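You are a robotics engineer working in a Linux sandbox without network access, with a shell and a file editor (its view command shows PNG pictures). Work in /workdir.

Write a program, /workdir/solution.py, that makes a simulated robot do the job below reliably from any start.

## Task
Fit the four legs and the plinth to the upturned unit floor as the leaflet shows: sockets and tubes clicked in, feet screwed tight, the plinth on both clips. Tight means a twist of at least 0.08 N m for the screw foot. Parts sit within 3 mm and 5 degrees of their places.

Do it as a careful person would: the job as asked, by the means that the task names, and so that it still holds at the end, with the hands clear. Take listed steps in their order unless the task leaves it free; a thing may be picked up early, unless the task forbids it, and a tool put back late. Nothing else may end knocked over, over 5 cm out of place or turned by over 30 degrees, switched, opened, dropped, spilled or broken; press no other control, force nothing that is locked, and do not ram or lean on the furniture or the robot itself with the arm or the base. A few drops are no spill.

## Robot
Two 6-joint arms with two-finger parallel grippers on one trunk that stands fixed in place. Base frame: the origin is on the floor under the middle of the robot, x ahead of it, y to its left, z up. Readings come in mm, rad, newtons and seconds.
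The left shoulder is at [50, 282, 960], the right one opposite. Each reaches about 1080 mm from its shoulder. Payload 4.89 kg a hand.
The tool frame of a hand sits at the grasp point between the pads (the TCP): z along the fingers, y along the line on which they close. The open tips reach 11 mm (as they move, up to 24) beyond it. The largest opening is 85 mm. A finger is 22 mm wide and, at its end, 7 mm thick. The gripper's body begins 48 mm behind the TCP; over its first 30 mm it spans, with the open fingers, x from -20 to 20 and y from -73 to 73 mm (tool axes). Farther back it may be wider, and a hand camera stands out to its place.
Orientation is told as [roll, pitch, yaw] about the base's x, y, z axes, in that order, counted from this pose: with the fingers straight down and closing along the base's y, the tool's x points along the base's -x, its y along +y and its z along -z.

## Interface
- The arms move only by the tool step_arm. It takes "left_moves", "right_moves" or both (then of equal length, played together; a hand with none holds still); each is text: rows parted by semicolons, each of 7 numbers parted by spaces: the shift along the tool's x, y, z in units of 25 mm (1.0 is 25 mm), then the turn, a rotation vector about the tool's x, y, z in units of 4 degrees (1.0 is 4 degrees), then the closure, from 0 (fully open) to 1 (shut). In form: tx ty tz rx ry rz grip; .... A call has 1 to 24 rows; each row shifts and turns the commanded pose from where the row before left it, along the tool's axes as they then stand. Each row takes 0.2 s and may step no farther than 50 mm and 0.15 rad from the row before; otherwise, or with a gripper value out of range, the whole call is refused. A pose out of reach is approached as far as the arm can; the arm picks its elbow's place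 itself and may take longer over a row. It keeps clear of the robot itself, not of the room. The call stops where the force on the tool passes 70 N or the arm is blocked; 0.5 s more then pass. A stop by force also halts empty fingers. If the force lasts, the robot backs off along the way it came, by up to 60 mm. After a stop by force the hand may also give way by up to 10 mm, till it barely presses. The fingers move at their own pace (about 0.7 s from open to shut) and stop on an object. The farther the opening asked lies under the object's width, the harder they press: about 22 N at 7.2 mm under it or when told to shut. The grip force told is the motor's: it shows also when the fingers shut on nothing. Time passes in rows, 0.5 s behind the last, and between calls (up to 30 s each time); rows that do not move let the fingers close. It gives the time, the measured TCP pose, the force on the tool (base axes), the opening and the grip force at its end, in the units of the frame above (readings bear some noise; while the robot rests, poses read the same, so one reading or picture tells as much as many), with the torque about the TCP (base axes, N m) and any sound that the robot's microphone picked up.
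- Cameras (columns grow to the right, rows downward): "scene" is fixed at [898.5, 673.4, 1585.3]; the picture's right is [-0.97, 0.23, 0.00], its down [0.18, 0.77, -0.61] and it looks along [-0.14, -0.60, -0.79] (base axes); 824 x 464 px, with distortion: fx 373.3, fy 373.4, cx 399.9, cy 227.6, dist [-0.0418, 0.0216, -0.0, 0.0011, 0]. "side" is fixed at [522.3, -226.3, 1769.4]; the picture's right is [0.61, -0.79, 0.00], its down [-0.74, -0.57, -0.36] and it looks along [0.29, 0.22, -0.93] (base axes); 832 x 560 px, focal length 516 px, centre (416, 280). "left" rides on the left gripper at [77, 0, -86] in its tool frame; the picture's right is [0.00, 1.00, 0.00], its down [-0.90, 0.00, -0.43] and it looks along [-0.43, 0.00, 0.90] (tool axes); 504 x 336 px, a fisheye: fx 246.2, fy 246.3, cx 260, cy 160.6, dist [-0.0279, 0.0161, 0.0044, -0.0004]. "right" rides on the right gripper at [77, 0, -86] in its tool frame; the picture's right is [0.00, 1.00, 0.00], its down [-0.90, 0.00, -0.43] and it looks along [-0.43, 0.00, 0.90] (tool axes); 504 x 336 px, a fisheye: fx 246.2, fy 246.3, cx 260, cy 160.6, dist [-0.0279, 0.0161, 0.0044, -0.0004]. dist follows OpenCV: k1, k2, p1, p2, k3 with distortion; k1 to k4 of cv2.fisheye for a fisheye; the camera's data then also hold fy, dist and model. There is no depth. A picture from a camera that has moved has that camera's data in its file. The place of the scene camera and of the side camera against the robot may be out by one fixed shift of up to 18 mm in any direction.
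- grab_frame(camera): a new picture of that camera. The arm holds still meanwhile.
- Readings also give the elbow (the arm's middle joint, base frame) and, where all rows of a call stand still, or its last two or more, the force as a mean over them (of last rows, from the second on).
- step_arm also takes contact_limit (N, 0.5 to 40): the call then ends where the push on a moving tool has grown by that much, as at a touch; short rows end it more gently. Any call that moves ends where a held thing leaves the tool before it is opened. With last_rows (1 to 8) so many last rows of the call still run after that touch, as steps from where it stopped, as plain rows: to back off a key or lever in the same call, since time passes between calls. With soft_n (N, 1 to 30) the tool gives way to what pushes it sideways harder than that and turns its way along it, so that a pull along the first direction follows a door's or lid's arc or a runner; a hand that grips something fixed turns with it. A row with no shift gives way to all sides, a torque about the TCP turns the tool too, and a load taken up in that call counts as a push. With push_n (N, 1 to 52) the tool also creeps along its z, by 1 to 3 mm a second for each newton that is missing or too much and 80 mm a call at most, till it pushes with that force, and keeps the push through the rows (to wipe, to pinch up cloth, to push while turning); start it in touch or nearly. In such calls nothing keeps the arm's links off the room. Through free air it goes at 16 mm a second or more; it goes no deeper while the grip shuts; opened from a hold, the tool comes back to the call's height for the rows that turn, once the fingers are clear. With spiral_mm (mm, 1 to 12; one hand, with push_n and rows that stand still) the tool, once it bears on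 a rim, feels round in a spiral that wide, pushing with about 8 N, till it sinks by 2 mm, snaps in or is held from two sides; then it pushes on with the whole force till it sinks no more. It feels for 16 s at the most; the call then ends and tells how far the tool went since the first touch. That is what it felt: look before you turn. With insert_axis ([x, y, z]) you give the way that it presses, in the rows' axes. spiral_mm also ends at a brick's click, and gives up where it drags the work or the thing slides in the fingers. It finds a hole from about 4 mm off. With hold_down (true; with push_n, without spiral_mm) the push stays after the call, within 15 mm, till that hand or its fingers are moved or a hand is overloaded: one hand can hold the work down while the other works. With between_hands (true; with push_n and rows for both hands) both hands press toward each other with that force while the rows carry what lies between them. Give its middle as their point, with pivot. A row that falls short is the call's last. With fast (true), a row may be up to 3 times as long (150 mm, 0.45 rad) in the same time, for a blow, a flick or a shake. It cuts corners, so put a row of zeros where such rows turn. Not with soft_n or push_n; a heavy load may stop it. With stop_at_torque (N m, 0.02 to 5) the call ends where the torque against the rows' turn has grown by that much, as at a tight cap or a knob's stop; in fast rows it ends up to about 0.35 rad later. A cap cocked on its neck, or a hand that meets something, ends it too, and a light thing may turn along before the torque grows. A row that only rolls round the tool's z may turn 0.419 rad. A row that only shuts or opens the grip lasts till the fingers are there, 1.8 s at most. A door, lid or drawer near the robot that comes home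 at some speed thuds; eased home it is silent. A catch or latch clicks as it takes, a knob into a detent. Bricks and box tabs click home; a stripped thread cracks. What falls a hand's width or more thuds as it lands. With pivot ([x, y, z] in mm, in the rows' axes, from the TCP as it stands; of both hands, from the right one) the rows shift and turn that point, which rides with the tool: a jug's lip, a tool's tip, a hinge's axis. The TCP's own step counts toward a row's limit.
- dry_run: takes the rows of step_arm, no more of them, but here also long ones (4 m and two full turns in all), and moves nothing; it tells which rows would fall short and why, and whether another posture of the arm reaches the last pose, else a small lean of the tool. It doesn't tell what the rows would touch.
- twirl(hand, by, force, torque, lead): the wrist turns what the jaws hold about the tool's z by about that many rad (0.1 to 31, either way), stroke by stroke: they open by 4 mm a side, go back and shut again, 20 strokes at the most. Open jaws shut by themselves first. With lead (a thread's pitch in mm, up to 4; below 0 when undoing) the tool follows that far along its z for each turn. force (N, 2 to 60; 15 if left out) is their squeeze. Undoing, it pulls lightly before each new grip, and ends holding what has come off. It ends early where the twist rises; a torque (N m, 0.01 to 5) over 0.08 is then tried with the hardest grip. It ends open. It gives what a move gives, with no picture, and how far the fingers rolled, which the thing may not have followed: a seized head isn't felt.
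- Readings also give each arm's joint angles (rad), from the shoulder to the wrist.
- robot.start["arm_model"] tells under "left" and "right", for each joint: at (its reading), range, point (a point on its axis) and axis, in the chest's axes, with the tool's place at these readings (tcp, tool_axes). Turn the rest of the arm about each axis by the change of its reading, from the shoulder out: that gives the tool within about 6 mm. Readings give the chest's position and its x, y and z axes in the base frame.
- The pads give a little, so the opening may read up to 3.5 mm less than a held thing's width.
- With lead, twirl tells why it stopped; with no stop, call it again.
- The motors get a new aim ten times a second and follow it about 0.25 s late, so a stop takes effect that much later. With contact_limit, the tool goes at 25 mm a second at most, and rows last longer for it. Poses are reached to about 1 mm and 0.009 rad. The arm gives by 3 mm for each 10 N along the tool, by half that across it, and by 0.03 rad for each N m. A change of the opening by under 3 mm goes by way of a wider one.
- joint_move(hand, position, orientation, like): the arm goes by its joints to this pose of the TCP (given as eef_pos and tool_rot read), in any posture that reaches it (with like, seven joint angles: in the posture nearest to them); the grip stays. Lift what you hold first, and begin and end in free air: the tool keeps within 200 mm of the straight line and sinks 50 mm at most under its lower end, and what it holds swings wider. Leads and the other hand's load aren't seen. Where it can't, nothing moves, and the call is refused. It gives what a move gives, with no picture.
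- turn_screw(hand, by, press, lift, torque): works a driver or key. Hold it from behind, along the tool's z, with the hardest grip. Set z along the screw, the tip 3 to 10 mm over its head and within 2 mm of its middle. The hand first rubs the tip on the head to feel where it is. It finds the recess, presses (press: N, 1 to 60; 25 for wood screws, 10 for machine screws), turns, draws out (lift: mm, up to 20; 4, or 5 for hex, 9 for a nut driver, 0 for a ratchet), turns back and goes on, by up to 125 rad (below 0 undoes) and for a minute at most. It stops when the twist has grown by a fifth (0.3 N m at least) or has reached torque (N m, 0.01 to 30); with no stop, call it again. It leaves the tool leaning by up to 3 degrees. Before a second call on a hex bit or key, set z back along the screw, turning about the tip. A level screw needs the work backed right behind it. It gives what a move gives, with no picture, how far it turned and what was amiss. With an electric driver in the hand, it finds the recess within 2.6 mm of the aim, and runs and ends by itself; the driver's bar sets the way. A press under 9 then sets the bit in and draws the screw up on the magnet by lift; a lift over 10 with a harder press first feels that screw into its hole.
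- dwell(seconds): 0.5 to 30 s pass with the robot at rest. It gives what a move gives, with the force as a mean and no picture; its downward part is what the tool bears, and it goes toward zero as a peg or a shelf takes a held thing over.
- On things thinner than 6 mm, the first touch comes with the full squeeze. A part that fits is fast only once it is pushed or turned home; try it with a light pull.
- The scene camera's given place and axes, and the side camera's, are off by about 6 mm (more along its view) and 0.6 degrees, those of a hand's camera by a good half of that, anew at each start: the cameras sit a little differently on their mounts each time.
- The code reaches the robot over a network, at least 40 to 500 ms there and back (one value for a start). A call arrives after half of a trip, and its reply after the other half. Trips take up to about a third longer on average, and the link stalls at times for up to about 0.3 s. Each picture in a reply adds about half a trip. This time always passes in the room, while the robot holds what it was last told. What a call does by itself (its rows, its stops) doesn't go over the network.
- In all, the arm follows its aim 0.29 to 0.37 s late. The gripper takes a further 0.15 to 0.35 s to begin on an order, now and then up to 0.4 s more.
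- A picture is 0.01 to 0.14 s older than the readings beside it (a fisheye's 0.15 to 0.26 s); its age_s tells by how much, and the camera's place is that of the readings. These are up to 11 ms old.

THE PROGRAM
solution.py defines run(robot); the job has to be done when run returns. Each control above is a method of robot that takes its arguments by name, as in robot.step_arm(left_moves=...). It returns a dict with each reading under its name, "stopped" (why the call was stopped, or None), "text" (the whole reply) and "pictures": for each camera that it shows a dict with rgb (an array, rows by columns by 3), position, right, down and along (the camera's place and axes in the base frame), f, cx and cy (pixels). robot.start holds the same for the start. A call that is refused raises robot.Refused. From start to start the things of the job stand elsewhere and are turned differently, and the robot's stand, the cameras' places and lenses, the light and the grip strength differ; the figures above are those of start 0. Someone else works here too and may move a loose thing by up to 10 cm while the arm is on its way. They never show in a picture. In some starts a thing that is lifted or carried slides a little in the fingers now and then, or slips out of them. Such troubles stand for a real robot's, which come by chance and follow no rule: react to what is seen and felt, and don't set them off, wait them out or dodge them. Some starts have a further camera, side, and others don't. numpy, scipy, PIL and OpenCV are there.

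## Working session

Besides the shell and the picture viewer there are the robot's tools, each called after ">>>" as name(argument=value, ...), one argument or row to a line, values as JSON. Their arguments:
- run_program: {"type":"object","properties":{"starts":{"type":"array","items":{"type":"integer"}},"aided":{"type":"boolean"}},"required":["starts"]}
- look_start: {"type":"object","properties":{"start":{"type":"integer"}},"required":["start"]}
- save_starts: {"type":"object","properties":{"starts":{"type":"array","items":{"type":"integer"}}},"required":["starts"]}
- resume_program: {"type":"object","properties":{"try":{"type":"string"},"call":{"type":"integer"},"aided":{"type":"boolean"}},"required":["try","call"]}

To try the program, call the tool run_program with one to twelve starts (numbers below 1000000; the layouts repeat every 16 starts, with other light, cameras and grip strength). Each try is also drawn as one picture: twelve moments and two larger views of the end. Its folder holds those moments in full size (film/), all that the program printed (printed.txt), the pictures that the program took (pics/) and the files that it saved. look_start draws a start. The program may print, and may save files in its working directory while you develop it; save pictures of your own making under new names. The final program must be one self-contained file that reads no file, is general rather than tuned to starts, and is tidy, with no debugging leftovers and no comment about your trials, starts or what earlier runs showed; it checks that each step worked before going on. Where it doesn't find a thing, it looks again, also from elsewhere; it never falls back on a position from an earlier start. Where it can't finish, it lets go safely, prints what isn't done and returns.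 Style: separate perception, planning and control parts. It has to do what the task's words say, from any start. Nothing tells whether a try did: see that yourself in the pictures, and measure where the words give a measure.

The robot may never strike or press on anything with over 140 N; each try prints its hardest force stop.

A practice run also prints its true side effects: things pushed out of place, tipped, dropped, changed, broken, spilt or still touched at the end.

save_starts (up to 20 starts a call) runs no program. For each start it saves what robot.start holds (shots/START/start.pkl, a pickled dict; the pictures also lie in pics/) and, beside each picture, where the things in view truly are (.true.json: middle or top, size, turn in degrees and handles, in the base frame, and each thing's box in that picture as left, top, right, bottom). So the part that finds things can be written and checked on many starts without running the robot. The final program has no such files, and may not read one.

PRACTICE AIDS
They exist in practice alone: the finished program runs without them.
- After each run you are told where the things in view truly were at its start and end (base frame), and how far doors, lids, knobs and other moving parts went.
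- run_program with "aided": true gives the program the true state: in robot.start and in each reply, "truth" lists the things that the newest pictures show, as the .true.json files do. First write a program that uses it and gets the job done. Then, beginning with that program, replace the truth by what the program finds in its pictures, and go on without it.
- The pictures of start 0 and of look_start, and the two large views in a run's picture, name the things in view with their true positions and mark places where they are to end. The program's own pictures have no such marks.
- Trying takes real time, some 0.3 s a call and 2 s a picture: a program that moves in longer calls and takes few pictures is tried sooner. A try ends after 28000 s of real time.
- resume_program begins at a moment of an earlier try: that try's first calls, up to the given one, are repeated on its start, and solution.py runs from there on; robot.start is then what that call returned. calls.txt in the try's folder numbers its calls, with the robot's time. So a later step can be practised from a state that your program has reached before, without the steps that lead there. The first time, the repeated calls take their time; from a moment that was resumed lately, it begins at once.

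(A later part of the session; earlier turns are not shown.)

View /workdir/pics/m.png

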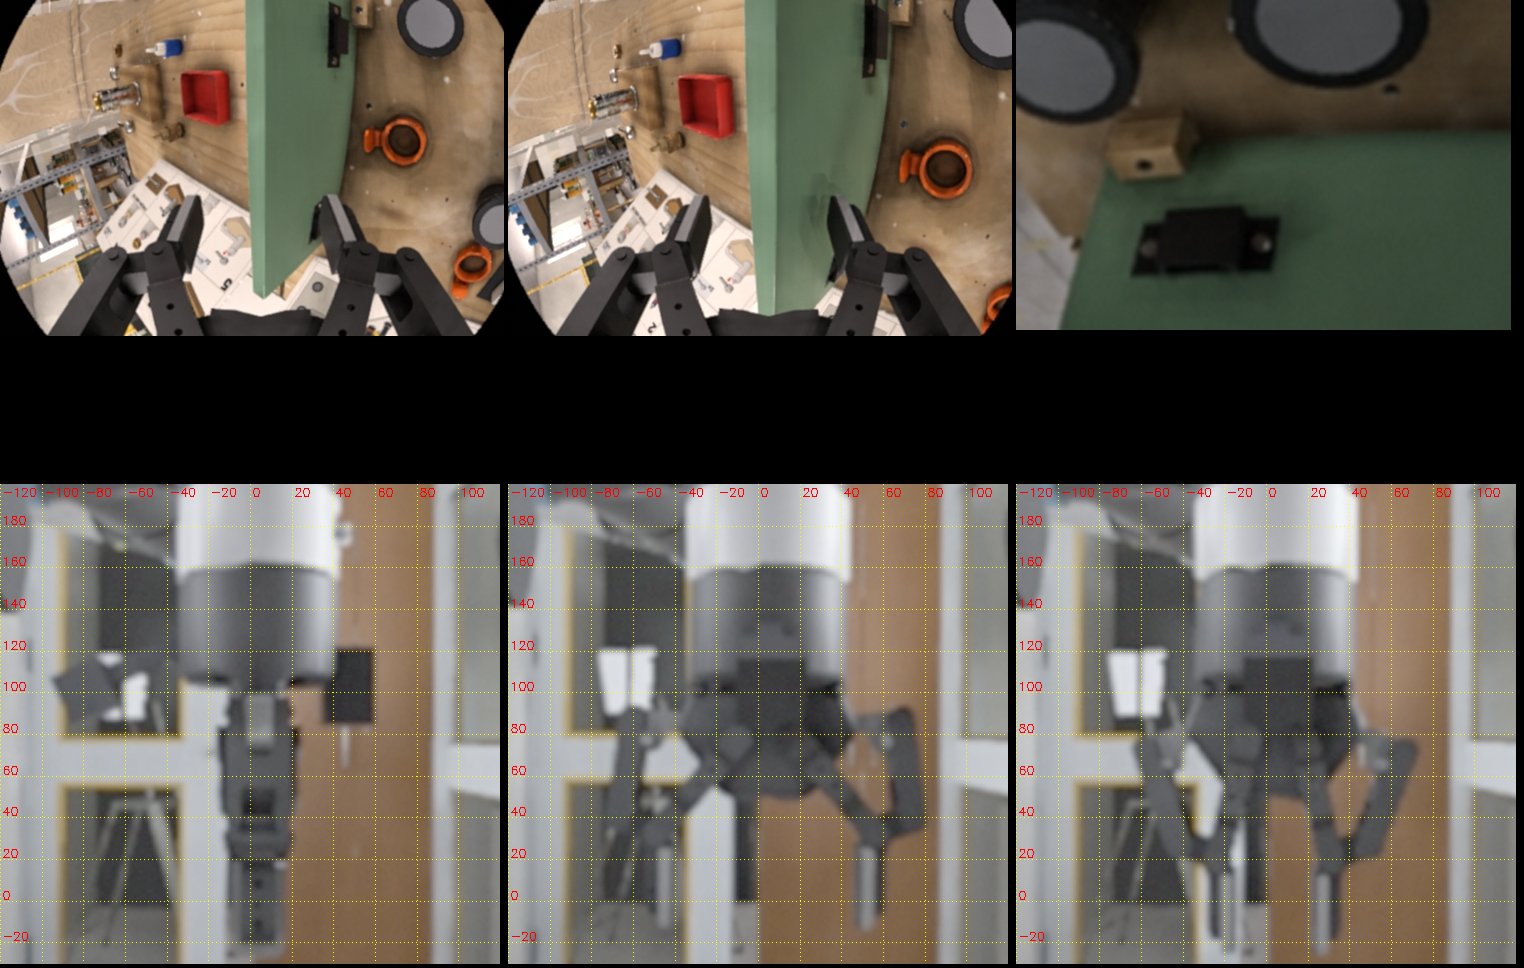

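```bash
cd /workdir; ls; ls dev runs shots; cat dev/base0.py; cat dev/cam.py
```

```text
dev
pics
runs
shots
solution.py
start0
sum.py
dev:
base0.py
cam.py
e1.py
e2.py
e3.py
e4.py
e5.py
e5s.py
e6.py
mont.py
pr.sh

runs:
002_start1
004_start1
005_start1
006_start1
007_start0
007_start14
007_start2
007_start9
008_start1
008_start12
008_start5
008_start9

shots:
0
1
10
1000
1001
1002
1003
1004
1005
1006
1007
1008
1009
1010
11
12
13
14
15
16
17
2
25
3
30
4
41
5
6
7
8
9
import numpy as np, cv2, pickle, json
from scipy.spatial.transform import Rotation as Rot
R0=np.diag([-1.,1,-1])
def rot_of(rpy): return Rot.from_euler('xyz',rpy).as_matrix()@R0
def rpy_of(R): return Rot.from_matrix(R@R0).as_euler('xyz')
def Rz(a): return Rot.from_rotvec([0,0,a]).as_matrix()
def Ry(a): return Rot.from_rotvec([0,a,0]).as_matrix()
def Rx(a): return Rot.from_rotvec([a,0,0]).as_matrix()
D=np.pi/180
class H:
    def __init__(s,robot):
        s.r=robot; s.last=robot.start; s.grip={'left':0.,'right':0.}; s.n=0
    def pose(s,h): return np.array(s.last[h+'_eef_pos'],float),rot_of(s.last[h+'_tool_rot'])
    def rows(s,p,R,p1,R1,g,step=45,ang=0.14,n=None):
        w=Rot.from_matrix(R.T@R1).as_rotvec()
        n=n or int(max(1,np.ceil(np.linalg.norm(p1-p)/step),np.ceil(np.linalg.norm(w)/ang)))
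        out=[];Rc=R
        for i in range(n):
            t=Rc.T@(p1-p)/n/25
            out.append(list(t)+list(w/n/(4*D))+[g]); Rc=Rc@Rot.from_rotvec(w/n).as_matrix()
        return out
    def send(s,h,rows,**kw):
        for i in range(0,len(rows),24):
            txt='; '.join(' '.join(f'{v:.4f}' for v in r) for r in rows[i:i+24])
            s.last=s.r.step_arm(**{h+'_moves':txt},**kw)
            if s.last['stopped']: break
        s.rep(h); return s.last
    def rep(s,h):
        L=s.last
        extra=[l for l in L['text'].split('\n') if not l.startswith(('left_','right_','chest','t:'))]
        print(f"t{L['t']:.1f}",h,L[h+'_eef_pos'],L[h+'_tool_rot'],'F',L[h+'_wrist_force'],'M',L[h+'_moment'],'w',L[h+'_width'],'gf',L[h+'_grip_force'],'STOP' if L['stopped'] else '',extra,list(L.get('pictures',{})))
    def go(s,h,p1,R1=None,g=None,step=45,ang=0.14,n=None,**kw):
        p,R=s.pose(h)
        if g is not None: s.grip[h]=g
        return s.send(h,s.rows(p,R,np.array(p1,float),R if R1 is None else R1,s.grip[h],step,ang,n),**kw)
    def rel(s,h,d,g=None,step=45,n=None,**kw):
        p,R=s.pose(h); return s.go(h,p+np.array(d,float),R,g,step,n=n,**kw)
    def setgrip(s,h,g,**kw):
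        s.grip[h]=g; return s.send(h,[[0]*6+[g]],**kw)
    def pic(s,c,name=None):
        r=s.r.grab_frame(camera=c); s.last={**s.last,**r}
        p=r['pictures'][c]
        name=name or f'p{s.n:03d}'; s.n+=1
        pickle.dump((p,{k:v for k,v in s.last.items() if k!='pictures'}),open(name+'.pkl','wb'))
        return p
    def truth(s,name,r=None):
        return [t for t in (r or s.r.start)['truth'] if name in t['name']]
CAMP=np.array([77.,0,-86]); CAMR=np.array([[0,1,0],[-.903,0,-.4296],[-.4296,0,.903]]).T
def tool_for_cam(pos,target,down):
    a=np.array(target,float)-pos; a/=np.linalg.norm(a)
    d=np.array(down,float); d-=a*(d@a); d/=np.linalg.norm(d)
    C=np.column_stack([np.cross(d,a),d,a]); R=Rot.from_matrix(C@CAMR.T).as_matrix()
    return np.array(pos,float)-R@CAMP,R
def now(h,name,near):
    r=h.r.grab_frame(camera='side')
    ts=h.truth(name,r); t=min(ts,key=lambda t:np.linalg.norm(np.array(t['centre'][:2])-near)); print(t); return np.array(t['centre']),t
_rep=H.rep
def rep(s,h):
    L=s.last
    extra=[l for l in L['text'].split('\n') if not l.startswith(('left_','right_','chest','t:','left joints','right joints'))]
    if not getattr(s,'quiet',0) or extra: print(f"t{L['t']:.0f}",h[0],L[h+'_eef_pos'],L[h+'_tool_rot'],'F',L[h+'_wrist_force'],'M',L[h+'_moment'],'w',L[h+'_width'],'gf',L[h+'_grip_force'],L['stopped'] or '',extra or '',{k:v for k,v in L.items() if not k.startswith(('left','right','chest')) and k not in('t','text','pictures','truth','stopped','taken')} or '')
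H.rep=rep
def go2(s,hd,p,R=None,**k):
    q=getattr(s,'quiet',0); s.quiet=1; s.go(hd,p,R,**k); s.go(hd,p,R); s.quiet=q
H.go2=go2
def dz(s,h,d,n=1,**kw):
    p,R=s.pose(h); t=R.T@np.array([0,0,d])/25/n
    return s.send(h,[list(t)+[0,0,0,s.grip[h]]]*n,**kw)
H.dz=dz
Dn=rot_of([0,0,0])
def pick(h,hd,name,near,z,R=Dn,safe=960,g=0.15):
    h.quiet=1
    p=h.pose(hd)[0]; h.go(hd,[p[0],p[1],safe]); h.go(hd,[near[0],near[1],safe],R,g=g)
    c,t=now(h,name,near); z=z+c[2]
    h.go2(hd,[c[0],c[1],z+60],R); h.go2(hd,[c[0],c[1],z],R); h.quiet=0; h.setgrip(hd,1); h.quiet=1; h.go(hd,[c[0],c[1],safe]); h.quiet=0
def both(s,tl,tr):
    n=1;a={}
    for h,t in (('left',tl),('right',tr)):
        p,R=s.pose(h); a[h]=(p,R,np.array(t[0],float),t[1]); n=max(n,len(s.rows(*a[h],0)))
    rows={h:s.rows(*a[h],s.grip[h],n=n) for h in a}
    for i in range(0,n,24):
        s.last=s.r.step_arm(**{h+'_moves':'; '.join(' '.join(f'{v:.4f}' for v in r) for r in rows[h][i:i+24]) for h in a})
    s.rep('left')
H.both=both
def lean(yaw,tilt,az=0): return Rz(az*D)@Ry(-tilt*D)@Rz(-az*D)@Rz(yaw*D)@R0
import numpy as np,cv2,pickle
def project(p,P):
    P=np.asarray(P,float)-p['position']
    x,y,z=P@p['right'],P@p['down'],P@p['along']
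    fx=p['f'];fy=p.get('fy',fx);k=p.get('dist')
    if p.get('model')=='fisheye':
        r=np.hypot(x,y)+1e-9;t=np.arctan2(r,z);t2=t*t
        s=t*(1+t2*(k[0]+t2*(k[1]+t2*(k[2]+t2*k[3]))))/r
        return np.stack([p['cx']+fx*x*s,p['cy']+fy*y*s],-1)
    x=x/z;y=y/z
    if k is not None:
        r2=x*x+y*y;s=1+r2*(k[0]+r2*(k[1]+r2*k[4]))
        x,y=x*s+2*k[2]*x*y+k[3]*(r2+2*x*x),y*s+k[2]*(r2+2*y*y)+2*k[3]*x*y
    return np.stack([p['cx']+fx*x,p['cy']+fy*y],-1)
def rect(p,o,u,v,ur,vr,res=0.15,grid=10,gamma=0.6):
    a=np.arange(ur[0],ur[1],res);b=np.arange(vr[1],vr[0],-res)
    P=np.asarray(o,float)+a[None,:,None]*np.asarray(u,float)+b[:,None,None]*np.asarray(v,float)
    m=project(p,P).astype(np.float32)
    im=cv2.remap(np.asarray(p['rgb']),m[...,0],m[...,1],cv2.INTER_CUBIC)
    im=(255*(im/255.)**gamma).astype(np.uint8)[...,::-1].copy()
    if grid:
        for g in range(int(np.ceil(ur[0]/grid))*grid,int(ur[1]),grid):
            x=int(round((g-ur[0])/res)); im[::4,min(x,im.shape[1]-1)]=(0,255,255); cv2.putText(im,str(g),(x+2,12),0,0.4,(0,0,255),1)
        for g in range(int(np.ceil(vr[0]/grid))*grid,int(vr[1]),grid):
            y=int(round((vr[1]-g)/res)); im[min(y,im.shape[0]-1),::4]=(0,255,255); cv2.putText(im,str(g),(2,y-2),0,0.4,(0,0,255),1)
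    return im
def tile(ims,cols,out='/workdir/pics/m.png'):
    h=max(i.shape[0] for i in ims)+4;w=max(i.shape[1] for i in ims)+4
    rows=(len(ims)+cols-1)//cols
    W=np.zeros((rows*h,cols*w,3),np.uint8)
    for k,i in enumerate(ims): W[k//cols*h:k//cols*h+i.shape[0],k%cols*w:k%cols*w+i.shape[1]]=i if i.ndim==3 else i[...,None]
    cv2.imwrite(out,W)
def rays(p,uv):
    uv=np.asarray(uv,float); x=(uv[...,0]-p['cx'])/p['f']; y=(uv[...,1]-p['cy'])/p.get('fy',p['f']);k=p.get('dist')
    if p.get('model')=='fisheye':
        d=np.hypot(x,y)+1e-9;t=d.copy()
        for i in range(8): t2=t*t; t=d/(1+t2*(k[0]+t2*(k[1]+t2*(k[2]+t2*k[3]))))
        v=np.stack([x/d*np.sin(t),y/d*np.sin(t),np.cos(t)],-1)
    else:
        x0,y0=x,y
        if k is not None:
            for i in range(8):
                r2=x*x+y*y;s=1+r2*(k[0]+r2*(k[1]+r2*k[4]))
                x,y=(x0-2*k[2]*x*y-k[3]*(r2+2*x*x))/s,(y0-k[2]*(r2+2*y*y)-2*k[3]*x*y)/s
        v=np.stack([x,y,np.ones_like(x)],-1); v/=np.linalg.norm(v,axis=-1,keepdims=True)
    return v@np.array([p['right'],p['down'],p['along']])
def tri(obs):
    A=np.zeros((3,3));b=np.zeros(3)
    for p,uv in obs:
        d=rays(p,uv);M=np.eye(3)-np.outer(d,d);A+=M;b+=M@p['position']
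    return np.linalg.solve(A,b)
```

```bash
cd /workdir; cat dev/e5s.py dev/e6.py; cat dev/pr.sh; cat sum.py; ls runs/007_start0
```

```text
def survey(robot,h):
    h.quiet=1
    l,r=h.pose('left')[0],h.pose('right')[0]
    h.both(([l[0],l[1],1100],Dn),([r[0],r[1],1100],Dn))
    V=[(400,230,0,0),(620,230,0,0),(860,230,0,12),(820,430,-60,0),(560,430,-90,0)]
    for k,(x,y,yaw,t) in enumerate(V):
        h.both(([x,y,1100],lean(yaw,t)),([x,-y,1100],lean(-yaw,t)))
        h.pic('left',f'L{k}'); h.pic('right',f'R{k}')
    c=np.array(h.truth('panel')[0]['centre'])
    for hd,sg in (('left',1),('right',-1)):
        for k,(yaw,t,az,z) in enumerate([(-90,0,0,1050),(-170,15,-20,1060),(-60,30,-30,1040),(70,10,-20,1060)]):
            R=lean(sg*yaw,t,sg*az); a=R@CAMR[:,2]; d=a-0.15*(R@CAMR[:,1]); cam=R@CAMP
            p=c-d*((z+cam[2]-740)/-d[2])-cam; p[2]=z
            S=np.array([60,sg*420]); W=(p-242*R[:,2])[:2]-S; n=np.linalg.norm(W)
            if n>820: p[:2]-=W/n*(n-820)
            h.go(hd,p,R); h.pic(hd,f'{hd[0].upper()}{k+5}')
        h.go(hd,[560,sg*430,1100],Dn)
    pickle.dump(robot.grab_frame(camera='side')['truth']+[None]+robot.start['truth'],open('truth.pkl','wb'))
def mv(h,hd,p,R=None,**k):
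    h.quiet=1; h.go(hd,p,R,**k); h.quiet=0
def grab(h,hd,P,R,g,safe=960,z0=6):
    P=np.array(P,float); T=P-R[:,2]*z0
    p=h.pose(hd)[0]; mv(h,hd,[p[0],p[1],safe]); mv(h,hd,[T[0],T[1],safe],R,g=g)
    mv(h,hd,T+[0,0,50],R); h.go2(hd,T,R); h.setgrip(hd,1); mv(h,hd,[T[0],T[1],safe])
def over(h,hd,P,R,safe=960,z0=6):
    T=np.array(P,float)-R[:,2]*z0
    mv(h,hd,[T[0],T[1],safe],R); mv(h,hd,T+[0,0,10],R); h.go2(hd,T,R)
def push(h,hd,f=25,sp=4):
    R=h.pose(hd)[1]
    h.send(hd,[[0]*6+[1]]*2,push_n=f,spiral_mm=sp,insert_axis=[round(float(v),3) for v in R.T@[0,0,-1]])
def away(h,hd,g,safe=1000):
    h.setgrip(hd,g); p=h.pose(hd)[0]; mv(h,hd,[p[0],p[1],safe])
def expA(robot,h):
    mv(h,'right',[500,-450,1050])
    R=lean(0,30)
    grab(h,'left',[595,345,763],R,0.2,900); over(h,'left',[782,-95,782],R,900); h.pic('left','sock_lean'); push(h,'left'); away(h,'left',0.2,900); now(h,'socket',[782,-95])
    grab(h,'left',[685,345,760],Dn,0.2,900); print('lean error 5'); over(h,'left',[782-2.5,95,779],lean(0,5),900); h.pic('left','sock_err'); push(h,'left'); now(h,'socket',[782,95]); away(h,'left',0.2,900); now(h,'socket',[782,95])
    R=lean(0,40)
    grab(h,'left',[797,406,808],R,0.3,980); over(h,'left',[782,-95,864],R,980); h.pic('left','tube_lean'); push(h,'left'); away(h,'left',0.3); now(h,'tube',[782,-95])
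    grab(h,'left',[883,286,808],Dn,0.3,980); print('tube 2.5 off'); over(h,'left',[782+2.5,95,864],Dn,980); h.pic('left','tube_v'); push(h,'left'); away(h,'left',0.3); now(h,'tube',[782,95])
    mv(h,'left',[500,450,1050],Dn)
    mv(h,'right',[780,-230,900]); c,t=now(h,'clip',[787,-220]); a=t['yaw']*D; c=c-7*np.array([-np.sin(a),np.cos(a),0])
    grab(h,'right',[c[0],c[1],736.5],lean(t['yaw']-90,0),0.25,930); mv(h,'right',[782,0,930],lean(90,0))
    over(h,'right',[782,95,893],lean(179.9,0),930); h.pic('right','clip_v')
    for i in range(8): h.dz('right',-5,n=2,contact_limit=5)
    h.dz('right',-30,n=6,contact_limit=5); now(h,'clip',[782,95]); away(h,'right',0.25,930); now(h,'clip',[782,95])
    mv(h,'right',[782,0,930],lean(90,0)); mv(h,'right',[782,-200,930],Dn)
    c,t=now(h,'clip',[824,-318]); a=t['yaw']*D; c=c-7*np.array([-np.sin(a),np.cos(a),0]); y=t['yaw']+90
    grab(h,'right',[c[0],c[1],737],lean(y,40,y),0.25,930,z0=11); over(h,'right',[782,-95+1.5,893],lean(0,40),930,z0=11); h.pic('right','clip_lean')
    for i in range(6): h.dz('right',-6,n=2,contact_limit=5)
    h.dz('right',-80,n=16,contact_limit=5); now(h,'clip',[782,-95]); h.pic('right','clip_down'); h.setgrip('right',0.25); mv(h,'right',h.pose('right')[0]+[-50,0,60]); away(h,'right',0.25); now(h,'clip',[782,-95])
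    mv(h,'right',[700,-300,1000],Dn)
    grab(h,'right',[710,-405,846],Dn,0.5,1040); h.pic('right','pl_held'); now(h,'plinth',[0,0])
    over(h,'right',[827.5,0,846+14+35],lean(90,0),1040); now(h,'plinth',[0,0])
    p,R=tool_for_cam([600,0,900],[820,0,810],[0,0,1]); mv(h,'left',[560,200,1000],R); mv(h,'left',p,R); h.pic('left','pl_pre')
    for i in range(16):
        h.dz('right',-2.5)
        if h.last['right_wrist_force'][2]>15: break
    now(h,'plinth',[0,0]); h.pic('left','pl_in'); away(h,'right',0.5); now(h,'plinth',[0,0]); now(h,'clip',[782,-95]); now(h,'clip',[782,95]); h.pic('left','pl_end')
def expB(robot,h):
    mv(h,'left',[450,450,1100]); R=lean(90,0); R=Ry(-42*D)@R
    mv(h,'right',[900,-90,1000],R); h.pic('right','b0'); 
    T=np.array([1055,-90,862.])-R[:,2]*2
    mv(h,'right',T-R[:,2]*60,R,g=0.25); h.pic('right','b1'); h.go2('right',T,R); h.pic('right','b2')
    for g in (0.5,0.6,0.7,0.8,1): h.setgrip('right',g); now(h,'plinth',[0,0])
    for i in range(8): h.dz('right',5); now(h,'plinth',[0,0])
    h.pic('right','b3'); h.pic('scene','b4')
    mv(h,'right',[1000,-90,980],R); now(h,'plinth',[0,0]); mv(h,'right',[800,-90,1000],lean(90,0)); now(h,'plinth',[0,0]); h.rep('right'); h.pic('scene','b5')
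    p,R=tool_for_cam([820,-90,900],[1050,-90,720],[0,0,1]); mv(h,'right',[600,-400,1000],lean(90,0)); mv(h,'left',[700,-50,1100],R);  mv(h,'left',p,R); h.pic('left','b6')
def expC(robot,h):
    mv(h,'right',[500,-450,1050])
    grab(h,'left',[785,255,760],Dn,0.2,900); over(h,'left',[738,95,779],Dn,900); push(h,'left')
    for i in range(5): h.rel('left',[-10,0,0]); now(h,'panel',[0,0])
    for i in range(4): h.rel('left',[0,20,0]); now(h,'panel',[0,0])
    for i in range(4): h.send('left',[[0,0,0,0,0,1.5,1]]*2); now(h,'panel',[0,0])
    away(h,'left',0.2)
    P=np.array([600,100,1000.])
    for k,(yaw,g) in enumerate([(0,0),(90,0),(90,0.3),(90,0.57)]):
        mv(h,'left',P,lean(yaw,0),g=g)
        if k==0:
            p,R=tool_for_cam(P+[0,-320,80],P+[0,0,80],[0,0,1]); mv(h,'right',p,R)
        h.pic('right',f'g{k}')
def expD(robot,h):
    for hd,name,z,g in (('left','socket',19,0.2),('left','tube',26,0.3),('right','foot',20,0.1),('right','clip',2,0.25)):
        ts=sorted([t for t in h.truth(name) if not t['tilt']],key=lambda t:t['centre'][0])[:2]
        for k,t in enumerate(ts):
            c,t=now(h,name,t['centre'][:2]); yaw=0
            if name=='clip': a=t['yaw']*D; c=c-7*np.array([-np.sin(a),np.cos(a),0]); yaw=(t['yaw']+180)%180-90
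            grab(h,hd,c+[0,0,z],lean(yaw,0 if c[0]<900 else 20,yaw),g,960)
            mv(h,hd,[760+(k-.5)*140,(80 if hd=='left' else -80),940],lean(0,25*k)); h.setgrip(hd,0); h.send(hd,[[0]*7]*5)
        mv(h,hd,[600,400 if hd=='left' else -400,1050],Dn)
    survey(robot,h)
    for t in robot.grab_frame(camera='side')['truth']: print(t)
def run(robot):
    h=H(robot); c=h.truth('panel')[0]['centre']
    {710:expA,645:expB,810:expC,760:expD}[int(c[0])](robot,h)
sed -E "s/'size': [^]]*\], //g; s/, 'foot_top_z[^}]*//g; s/\[?.hardest press.*//; s/\[.stops so far.*//; s/\[\"stopped in row.*//; s/; the commanded pose[^['\"]*//g; s/, 'stopped in row.*//; s/'//g; s/name: //; s/centre: //; s/gf [0-9.]*//; s/\.0,/,/g; s/\.0\]/]/g; s/, /,/g; s/stopped in row [0-9]* \([a-z ]*\): //" $1 | cut -c1-${2:-220}
import json,glob,pickle
for s in [16,17,25,41,30,1000,1001,1002]:
    d=pickle.load(open(f'shots/{s}/start.pkl','rb'))
    print('---',s,list(d['pictures']),d['left_eef_pos'],d['right_eef_pos'],d['chest position'], [ (c,p['rgb'].shape,p['f']) for c,p in d['pictures'].items()])
    seen={}
    for f in glob.glob(f'shots/{s}/pics/*.true.json'):
        for t in json.load(open(f))['things']:
            seen[(t['name'],tuple(t['centre']))]=t
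    line={}
    for k,t in sorted(seen.items()):
        line.setdefault(t['name']+str(t['size']),[]).append(f"{[int(x) for x in t['centre']]} y{t['yaw']:.0f}"+(f" T{t['tilt']}" if t['tilt'] else ''))
    for k,v in line.items(): print('  ',k,'; '.join(v))
L0.pkl
L1.pkl
L2.pkl
L3.pkl
L4.pkl
L5.pkl
L6.pkl
L7.pkl
L8.pkl
R0.pkl
R1.pkl
R2.pkl
R3.pkl
R4.pkl
R5.pkl
R6.pkl
R7.pkl
R8.pkl
calls.txt
film
film.png
pics
printed.txt
solution.py
truth.pkl
```

```bash
cd /workdir; sh dev/pr.sh runs/008_start1/printed.txt 200 | sed -n 1,200p | cut -c1-170 | tail -60; ls runs/008_start1/
```

```text
{plinth clip,[824,-318,735],yaw: -77,tilt: 0}
t146 r [810.3,-320.3,780.2] [0,-0.698,0.225] F [-0.6,0.5,-0.3] M [0,0,-0.01] w 64.1  the arm was blocked (forearm on something outside)[the right forearm leant on somethi
t148 r [813.2,-320,793.9] [-0.007,-0.709,0.23] F [-0.1,-0.2,-0.8] M [-0.04,-0.01,-0.03] w 64.1  the arm was blocked (forearm on something outside)[the right forearm leant
t150 r [813.2,-319.9,794.2] [-0.007,-0.707,0.23] F [0.2,0,-0.3] M [0,0.01,0.01] w 0.0   
t151 r [812.1,-322.5,931.5] [-0.007,-0.707,0.229] F [-0.2,-0.3,-0.4] M [-0.01,0.01,0.01] w 0.0   
t153 r [773.3,-90.8,928.6] [-0.002,-0.702,-0.002] F [0,0.1,0.4] M [0,-0.04,0.01] w 0.0   
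t154 r [775.4,-93.6,911.8] [0.002,-0.691,-0.002] F [-0.1,-0.1,-0.1] M [0,0.03,-0.01] w 0.0   
t155 r [774.8,-93.9,901.9] [0,-0.704,0.009] F [1,0.8,-0.5] M [-0.04,-0.02,-0.02] w 0.0   
t156 r [775,-93.6,901.1] [0,-0.703,0] F [0.2,0.1,0.7] M [0,0.01,0.01] w 0.0   
t157 r [774.1,-94.3,895.5] [0,-0.703,0] F [0.7,0.6,0.6] M [0,-0.01,-0.03] w 0.0   
t158 r [774,-94.3,895.5] [0.002,-0.705,-0.002] F [0.7,-0.4,1.4] M [0.02,-0.01,-0.01] w 0.0  the force on the tool changed by as much as was askeds line,as far along as th
t160 r [774.2,-94.1,895.5] [-0.004,-0.701,0.002] F [0,-0.1,1.4] M [-0.02,-0.02,0.02] w 0.0  the force on the tool changed by as much as was askeds line,as far along as th
t161 r [774.3,-94.2,895.5] [0.005,-0.698,-0.003] F [0.3,0.5,1.2] M [-0.01,-0.02,-0.01] w 0.0  the force on the tool changed by as much as was askeds line,as far along as 
t162 r [774.3,-94.3,895.5] [0.005,-0.698,-0.003] F [0.1,0.4,1.6] M [-0.03,-0.01,-0.01] w 0.0  the force on the tool changed by as much as was askeds line,as far along as 
t163 r [774.3,-94.3,895.5] [0.005,-0.698,-0.003] F [-0.6,0.1,1.3] M [0,0,-0.01] w 0.0  the force on the tool changed by as much as was askeds line,as far along as the too
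t164 r [774.3,-94.3,895.5] [0.005,-0.698,-0.003] F [-0.4,-0.5,2.2] M [0,-0.01,0.01] w 0.0  the force on the tool changed by as much as was askeds line,as far along as the
{plinth clip,[760,-223,740],yaw: -29,tilt: 90}
t166 r [774.2,-94.2,895.5] [0.005,-0.698,-0.003] F [-0.9,0.3,-0.4] M [-0.02,0.01,0] w 63.8   
t167 r [725.1,-96,955.8] [0.005,-0.698,-0.007] F [0.5,-0.5,0.5] M [0,0.04,0] w 63.8   
t168 r [725,-95.7,956] [0.002,-0.696,-0.009] F [-0.6,-0.2,-0.7] M [-0.03,0,-0.02] w 63.8   
t169 r [724.1,-95.3,998] [0.002,-0.696,-0.009] F [1,0.4,0.1] M [-0.03,0.03,0] w 63.8   
{plinth clip,[760,-223,740],yaw: -29,tilt: 90}
t171 r [700.1,-299.6,999.7] [0.004,-0.002,0.004] F [-0.1,-1.2,-1.2] M [0.02,-0.01,-0.02] w 63.8   
t172 r [700.6,-298.1,1040.8] [0.002,-0.002,0.004] F [-0.5,-0.5,-0.1] M [-0.02,-0.03,0.02] w 63.8   
t173 r [711.8,-405.9,1041] [-0.003,0,-0.004] F [0,-0.2,0.9] M [0,0,-0.04] w 41.8   
t175 r [708.9,-403.8,903.5] [-0.005,0.002,0.005] F [0.3,0.6,0.2] M [-0.03,-0.01,0.02] w 41.8   
t176 r [709.9,-405.2,851.8] [0.007,0,-0.004] F [0.1,-0.6,0.5] M [-0.02,0.05,-0.03] w 41.8   
t177 r [710,-405.2,851.7] [-0.003,0,0.004] F [0.8,0.3,-0.2] M [-0.04,-0.01,-0.04] w 41.8   
t179 r [709.9,-405,851.8] [-0.003,0,0.002] F [1,-0.4,0.3] M [-0.05,-0.12,-0.1] w 16.0   
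t180 r [713.4,-405.4,1038.9] [-0.002,0.002,0.002] F [0.5,-0.3,-4.6] M [-0.04,0.01,0.01] w 16.0   
{plinth clip,[760,-223,740],yaw: -29,tilt: 90}
t184 r [820.3,-9.3,1035.8] [-0.003,0,1.525] F [-0.1,-0.5,-5] M [-0.02,0,0.01] w 16.0   [right hand out of reach,approached as far as the arm can: row 12 (row 12: joint 3 
t185 r [826.7,-0.9,914] [0,0.002,1.571] F [0.3,-0.2,-5.1] M [-0.03,0.01,0] w 16.0   
t186 r [827.9,-0.5,900.7] [0,0.002,1.571] F [0.3,0,-4.5] M [0.01,-0.01,-0.02] w 16.0   
t187 r [827.9,-0.7,901.3] [0.002,0.002,1.571] F [-0.8,0.1,-5.6] M [-0.02,0,0.02] w 16.0   
{plinth clip,[760,-223,740],yaw: -29,tilt: 90}
t189 l [558.1,200.3,998.7] [0.004,-0.735,0.004] F [-0.1,-0.3,-0.4] M [0,0.02,0.02] w 59.9   
t191 l [715.4,-2.2,891.4] [0.002,-0.74,-0.003] F [0.3,0.3,0.1] M [0.02,-0.04,0.03] w 59.9   
t192 r [827.9,-0.1,899.4] [0.002,0.002,1.571] F [1.1,-0.9,-3.8] M [-0.02,0.01,0.03] w 16.0   
t193 r [827.7,-0.5,896.2] [0.002,0.002,1.571] F [-0.1,0,-4.4] M [0.01,-0.01,0] w 16.0   
t194 r [827.9,-0.4,893.4] [0.002,0.002,1.571] F [0.5,-0.8,-5.1] M [-0.03,-0.02,0.01] w 16.0   
t195 r [827.5,-0.8,891.5] [0,0.002,1.571] F [0.3,-0.4,-5.1] M [-0.03,0.01,-0.01] w 16.0   
t196 r [827.6,-0.7,888.5] [0.002,0.002,1.571] F [-0.2,-1.1,-4.4] M [-0.01,-0.02,-0.02] w 16.0   
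t196 r [828.3,-1.2,886] [0.002,0.002,1.571] F [-0.3,0.5,-4.2] M [-0.01,0,-0.01] w 16.0   
t198 r [827.8,-0.6,883.2] [0.002,0.002,1.571] F [-0.1,0.3,-3.6] M [0.01,0.04,0.03] w 16.0   
t198 r [828.6,-1.6,880.6] [0.002,0.002,1.571] F [-0.2,0.4,-4.5] M [-0.01,-0.01,0.01] w 16.0   
t199 r [828.2,-1.8,878.7] [0,0.002,1.571] F [0.2,0.3,-4.7] M [-0.04,0.01,0.01] w 16.0   
t200 r [827.5,-0.7,875.7] [0,0.002,1.571] F [-0.5,0.4,-4.8] M [-0.02,0,0] w 16.0   
t201 r [827.8,-0.8,873.2] [0.002,0.002,1.571] F [-0.6,-0.3,-5.1] M [-0.03,0.04,-0.04] w 16.0   
t202 r [827.9,-0.8,871.3] [0.002,0.002,1.571] F [0.3,0.3,-4.5] M [0.02,0.02,0.01] w 16.0   
t203 r [828,-0.7,868.4] [0.002,0.002,1.571] F [-0.1,1.2,-3.8] M [-0.02,0,-0.01] w 16.0   
t204 r [828.1,-0.8,865.9] [0.002,0,1.571] F [-0.6,0.2,-4.5] M [-0.02,-0.03,0.01] w 16.0   
t205 r [828.2,-0.8,865.8] [0,0,1.571] F [-0.2,-0.1,-1] M [0.05,0,0] w 16.0   
t206 r [828.2,-0.8,865.8] [0,0,1.571] F [-0.6,-0.8,5.4] M [-0.01,0.06,0.05] w 16.0   
{plinth clip,[760,-223,740],yaw: -29,tilt: 90}
t208 r [828.2,-0.8,865.8] [0,0,1.571] F [0.2,0.7,0.1] M [0,-0.04,0] w 43.0   
t210 r [827.8,-1.5,997.2] [-0.004,-0.002,1.571] F [-0.8,-0.2,0.7] M [0.03,-0.03,0.01] w 43.0   
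{plinth clip,[760,-223,740],yaw: -29,tilt: 90}
{plinth clip,[760,-223,740],yaw: -29,tilt: 90}
{plinth clip,[760,-223,740],yaw: -29,tilt: 90}
calls.txt
clip_down.pkl
clip_lean.pkl
clip_v.pkl
film
film.png
pics
pl_end.pkl
pl_held.pkl
pl_in.pkl
pl_pre.pkl
printed.txt
sock_err.pkl
sock_lean.pkl
solution.py
tube_lean.pkl
tube_v.pkl
```

View /workdir/start0/pics/000_side.png

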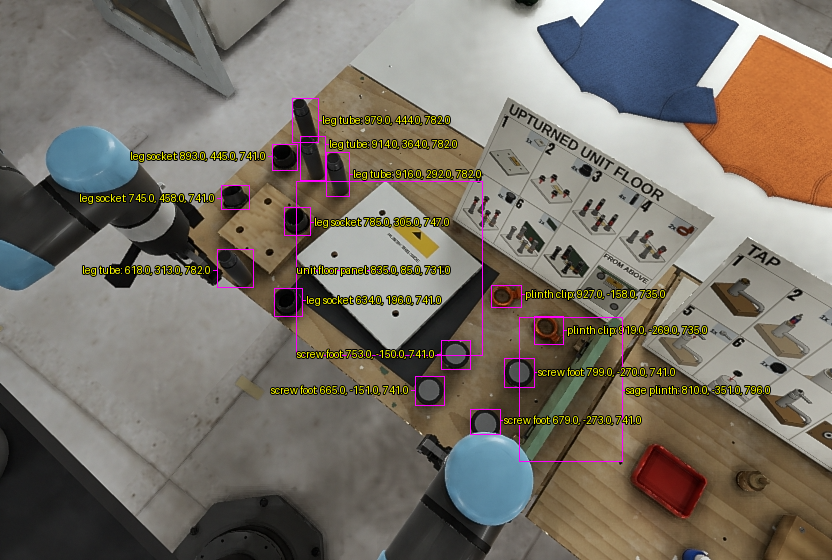

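```bash
cd /workdir; sh dev/pr.sh runs/008_start1/printed.txt 200 | cut -c1-190 | head -52
```

```text
t10 l [591.3,344.7,768.4] [0,-0.527,0.002] F [-1.1,0.3,0.3] M [0.02,0.03,0] w 45.9    
t24 l [778.2,-95,770.2] [0,-0.531,0] F [0.2,-1.1,0.9] M [-0.01,0.03,0.02] w 45.9  it sank and bears again,or is held from two sides[the left tool went since the first touch: [-0.4,0.2,-8.4],
t25 l [778.2,-95,770.2] [0,-0.531,0] F [-0.5,-0.8,0.6] M [-0.05,0,-0.01] w 68.9    
{leg socket,[782,-95,749],yaw: 103,tilt: 0}
t35 l [685.4,344.5,766.6] [-0.002,-0.002,0.004] F [0.4,0.1,0.4] M [-0.04,-0.02,0] w 46.8    
lean error 5
t47 l [780.6,94.9,767.4] [0.005,-0.098,-0.002] F [-1.2,0,1.5] M [-0.05,-0.01,-0.06] w 46.8  it sank and bears again,or is held from two sides[the left tool went since the first touch: [1.6,-
{leg socket,[782,95,749],yaw: -90,tilt: 0}
t48 l [780.5,94.8,767.4] [0.005,-0.098,-0.002] F [1,1.2,0.9] M [0.02,-0.03,0.01] w 67.9    
{leg socket,[782,95,749],yaw: -90,tilt: 0}
t58 l [793,406.7,812.7] [-0.003,-0.697,-0.003] F [-0.1,0.1,0.1] M [-0.01,-0.03,0.01] w 36.6    
t70 l [777.3,-95,837.7] [0,-0.702,-0.002] F [0.6,-0.4,1.3] M [-0.02,-0.04,0.06] w 36.6  it sank and bears again,or is held from two sides[the left tool went since the first touch: [-0.6,-0.3
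t72 l [777.3,-95,836.6] [0,-0.702,-0.002] F [-0.1,-0.2,1.5] M [-0.01,0.02,0] w 59.6    
{leg tube,[782,-95,808],yaw: -42,tilt: 0}
t82 l [882.3,285.8,813.1] [0.003,0,0.003] F [0.1,0.3,-0.2] M [-0.02,0.04,0.01] w 36.4    
tube 2.5 off
t93 l [782,95.2,838.2] [0,0.014,-0.005] F [-0.7,0.1,0.9] M [0.04,-0.03,-0.02] w 36.4  it sank and bears again,or is held from two sides[the left tool went since the first touch: [-1.6,-0.1,-
t94 l [782.5,95.8,837.2] [0,0.014,-0.005] F [-0.4,-0.9,-0.2] M [-0.02,0.01,0] w 59.9    
{leg tube,[782,95,808],yaw: -169,tilt: 0}
{plinth clip,[787,-220,735],yaw: 97,tilt: 0}
t111 r [792.2,-215.9,743.9] [0.016,0,0.119] F [-1.4,5.1,15.6] M [0.13,0.07,0.07] w 0.0    
t123 r [783.3,94.5,894.2] [0.001,0.007,3.138] F [-0.5,0.2,-0.5] M [0.02,0.02,-0.01] w 0.0    
t124 r [783.1,94.7,894] [0.001,0.007,3.138] F [0.2,0.3,0.4] M [0,0.06,0.01] w 0.0  the force on the tool changed by as much as was askeds line,as far along as the tool got 
t125 r [782.8,94.5,894] [0.001,0.007,3.138] F [0.4,0.9,0.6] M [0.02,0.02,0.03] w 0.0  the force on the tool changed by as much as was askeds line,as far along as the tool got 
t126 r [782.8,94.7,894] [0.001,0.007,3.138] F [0.5,0.1,0.3] M [0.02,-0.01,-0.02] w 0.0  the force on the tool changed by as much as was askeds line,as far along as the tool got 
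t128 r [782.7,94.7,894] [0.001,0.007,3.138] F [0.8,-0.1,1.2] M [0.01,0.03,-0.03] w 0.0  the force on the tool changed by as much as was askeds line,as far along as the tool got 
t129 r [782.7,94.7,894] [0.001,0.007,3.138] F [0.8,0.6,0.8] M [0.01,0.04,-0.03] w 0.0  the force on the tool changed by as much as was askeds line,as far along as the tool got 
t130 r [782.8,94.5,894] [0.001,0.007,3.138] F [-0.3,-0.3,0.6] M [0.03,0,-0.03] w 0.0  the force on the tool changed by as much as was askeds line,as far along as the tool got 
t131 r [782.7,94.6,894] [0.001,0.007,3.138] F [0.7,-1,1.4] M [-0.02,0.04,-0.01] w 0.0  the force on the tool changed by as much as was askeds line,as far along as the tool got 
t132 r [782.9,95,894] [0.001,0.007,3.138] F [0,-0.5,0.8] M [0.03,0.02,-0.01] w 0.0  the force on the tool changed by as much as was askeds line,as far along as the tool got 
{plinth clip,[760,-223,740],yaw: -29,tilt: 90}
t134 r [782.9,95.1,894.1] [0.001,0.007,3.138] F [0.3,-1.2,-0.6] M [0,-0.01,0.02] w 64.1    
{plinth clip,[760,-223,740],yaw: -29,tilt: 90}
{plinth clip,[824,-318,735],yaw: -77,tilt: 0}
t146 r [810.3,-320.3,780.2] [0,-0.698,0.225] F [-0.6,0.5,-0.3] M [0,0,-0.01] w 64.1  the arm was blocked (forearm on something outside)[the right forearm leant on something,up to 39 N,stops 
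t148 r [813.2,-320,793.9] [-0.007,-0.709,0.23] F [-0.1,-0.2,-0.8] M [-0.04,-0.01,-0.03] w 64.1  the arm was blocked (forearm on something outside)[the right forearm leant on something,up to 
t150 r [813.2,-319.9,794.2] [-0.007,-0.707,0.23] F [0.2,0,-0.3] M [0,0.01,0.01] w 0.0   
t151 r [812.1,-322.5,931.5] [-0.007,-0.707,0.229] F [-0.2,-0.3,-0.4] M [-0.01,0.01,0.01] w 0.0   
t153 r [773.3,-90.8,928.6] [-0.002,-0.702,-0.002] F [0,0.1,0.4] M [0,-0.04,0.01] w 0.0   
t154 r [775.4,-93.6,911.8] [0.002,-0.691,-0.002] F [-0.1,-0.1,-0.1] M [0,0.03,-0.01] w 0.0   
t155 r [774.8,-93.9,901.9] [0,-0.704,0.009] F [1,0.8,-0.5] M [-0.04,-0.02,-0.02] w 0.0   
t156 r [775,-93.6,901.1] [0,-0.703,0] F [0.2,0.1,0.7] M [0,0.01,0.01] w 0.0   
t157 r [774.1,-94.3,895.5] [0,-0.703,0] F [0.7,0.6,0.6] M [0,-0.01,-0.03] w 0.0   
t158 r [774,-94.3,895.5] [0.002,-0.705,-0.002] F [0.7,-0.4,1.4] M [0.02,-0.01,-0.01] w 0.0  the force on the tool changed by as much as was askeds line,as far along as the tool got 
t160 r [774.2,-94.1,895.5] [-0.004,-0.701,0.002] F [0,-0.1,1.4] M [-0.02,-0.02,0.02] w 0.0  the force on the tool changed by as much as was askeds line,as far along as the tool got 
t161 r [774.3,-94.2,895.5] [0.005,-0.698,-0.003] F [0.3,0.5,1.2] M [-0.01,-0.02,-0.01] w 0.0  the force on the tool changed by as much as was askeds line,as far along as the tool got 
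t162 r [774.3,-94.3,895.5] [0.005,-0.698,-0.003] F [0.1,0.4,1.6] M [-0.03,-0.01,-0.01] w 0.0  the force on the tool changed by as much as was askeds line,as far along as the tool got 
t163 r [774.3,-94.3,895.5] [0.005,-0.698,-0.003] F [-0.6,0.1,1.3] M [0,0,-0.01] w 0.0  the force on the tool changed by as much as was askeds line,as far along as the tool got 
t164 r [774.3,-94.3,895.5] [0.005,-0.698,-0.003] F [-0.4,-0.5,2.2] M [0,-0.01,0.01] w 0.0  the force on the tool changed by as much as was askeds line,as far along as the tool got 
{plinth clip,[760,-223,740],yaw: -29,tilt: 90}
t166 r [774.2,-94.2,895.5] [0.005,-0.698,-0.003] F [-0.9,0.3,-0.4] M [-0.02,0.01,0] w 63.8   
t167 r [725.1,-96,955.8] [0.005,-0.698,-0.007] F [0.5,-0.5,0.5] M [0,0.04,0] w 63.8   
```

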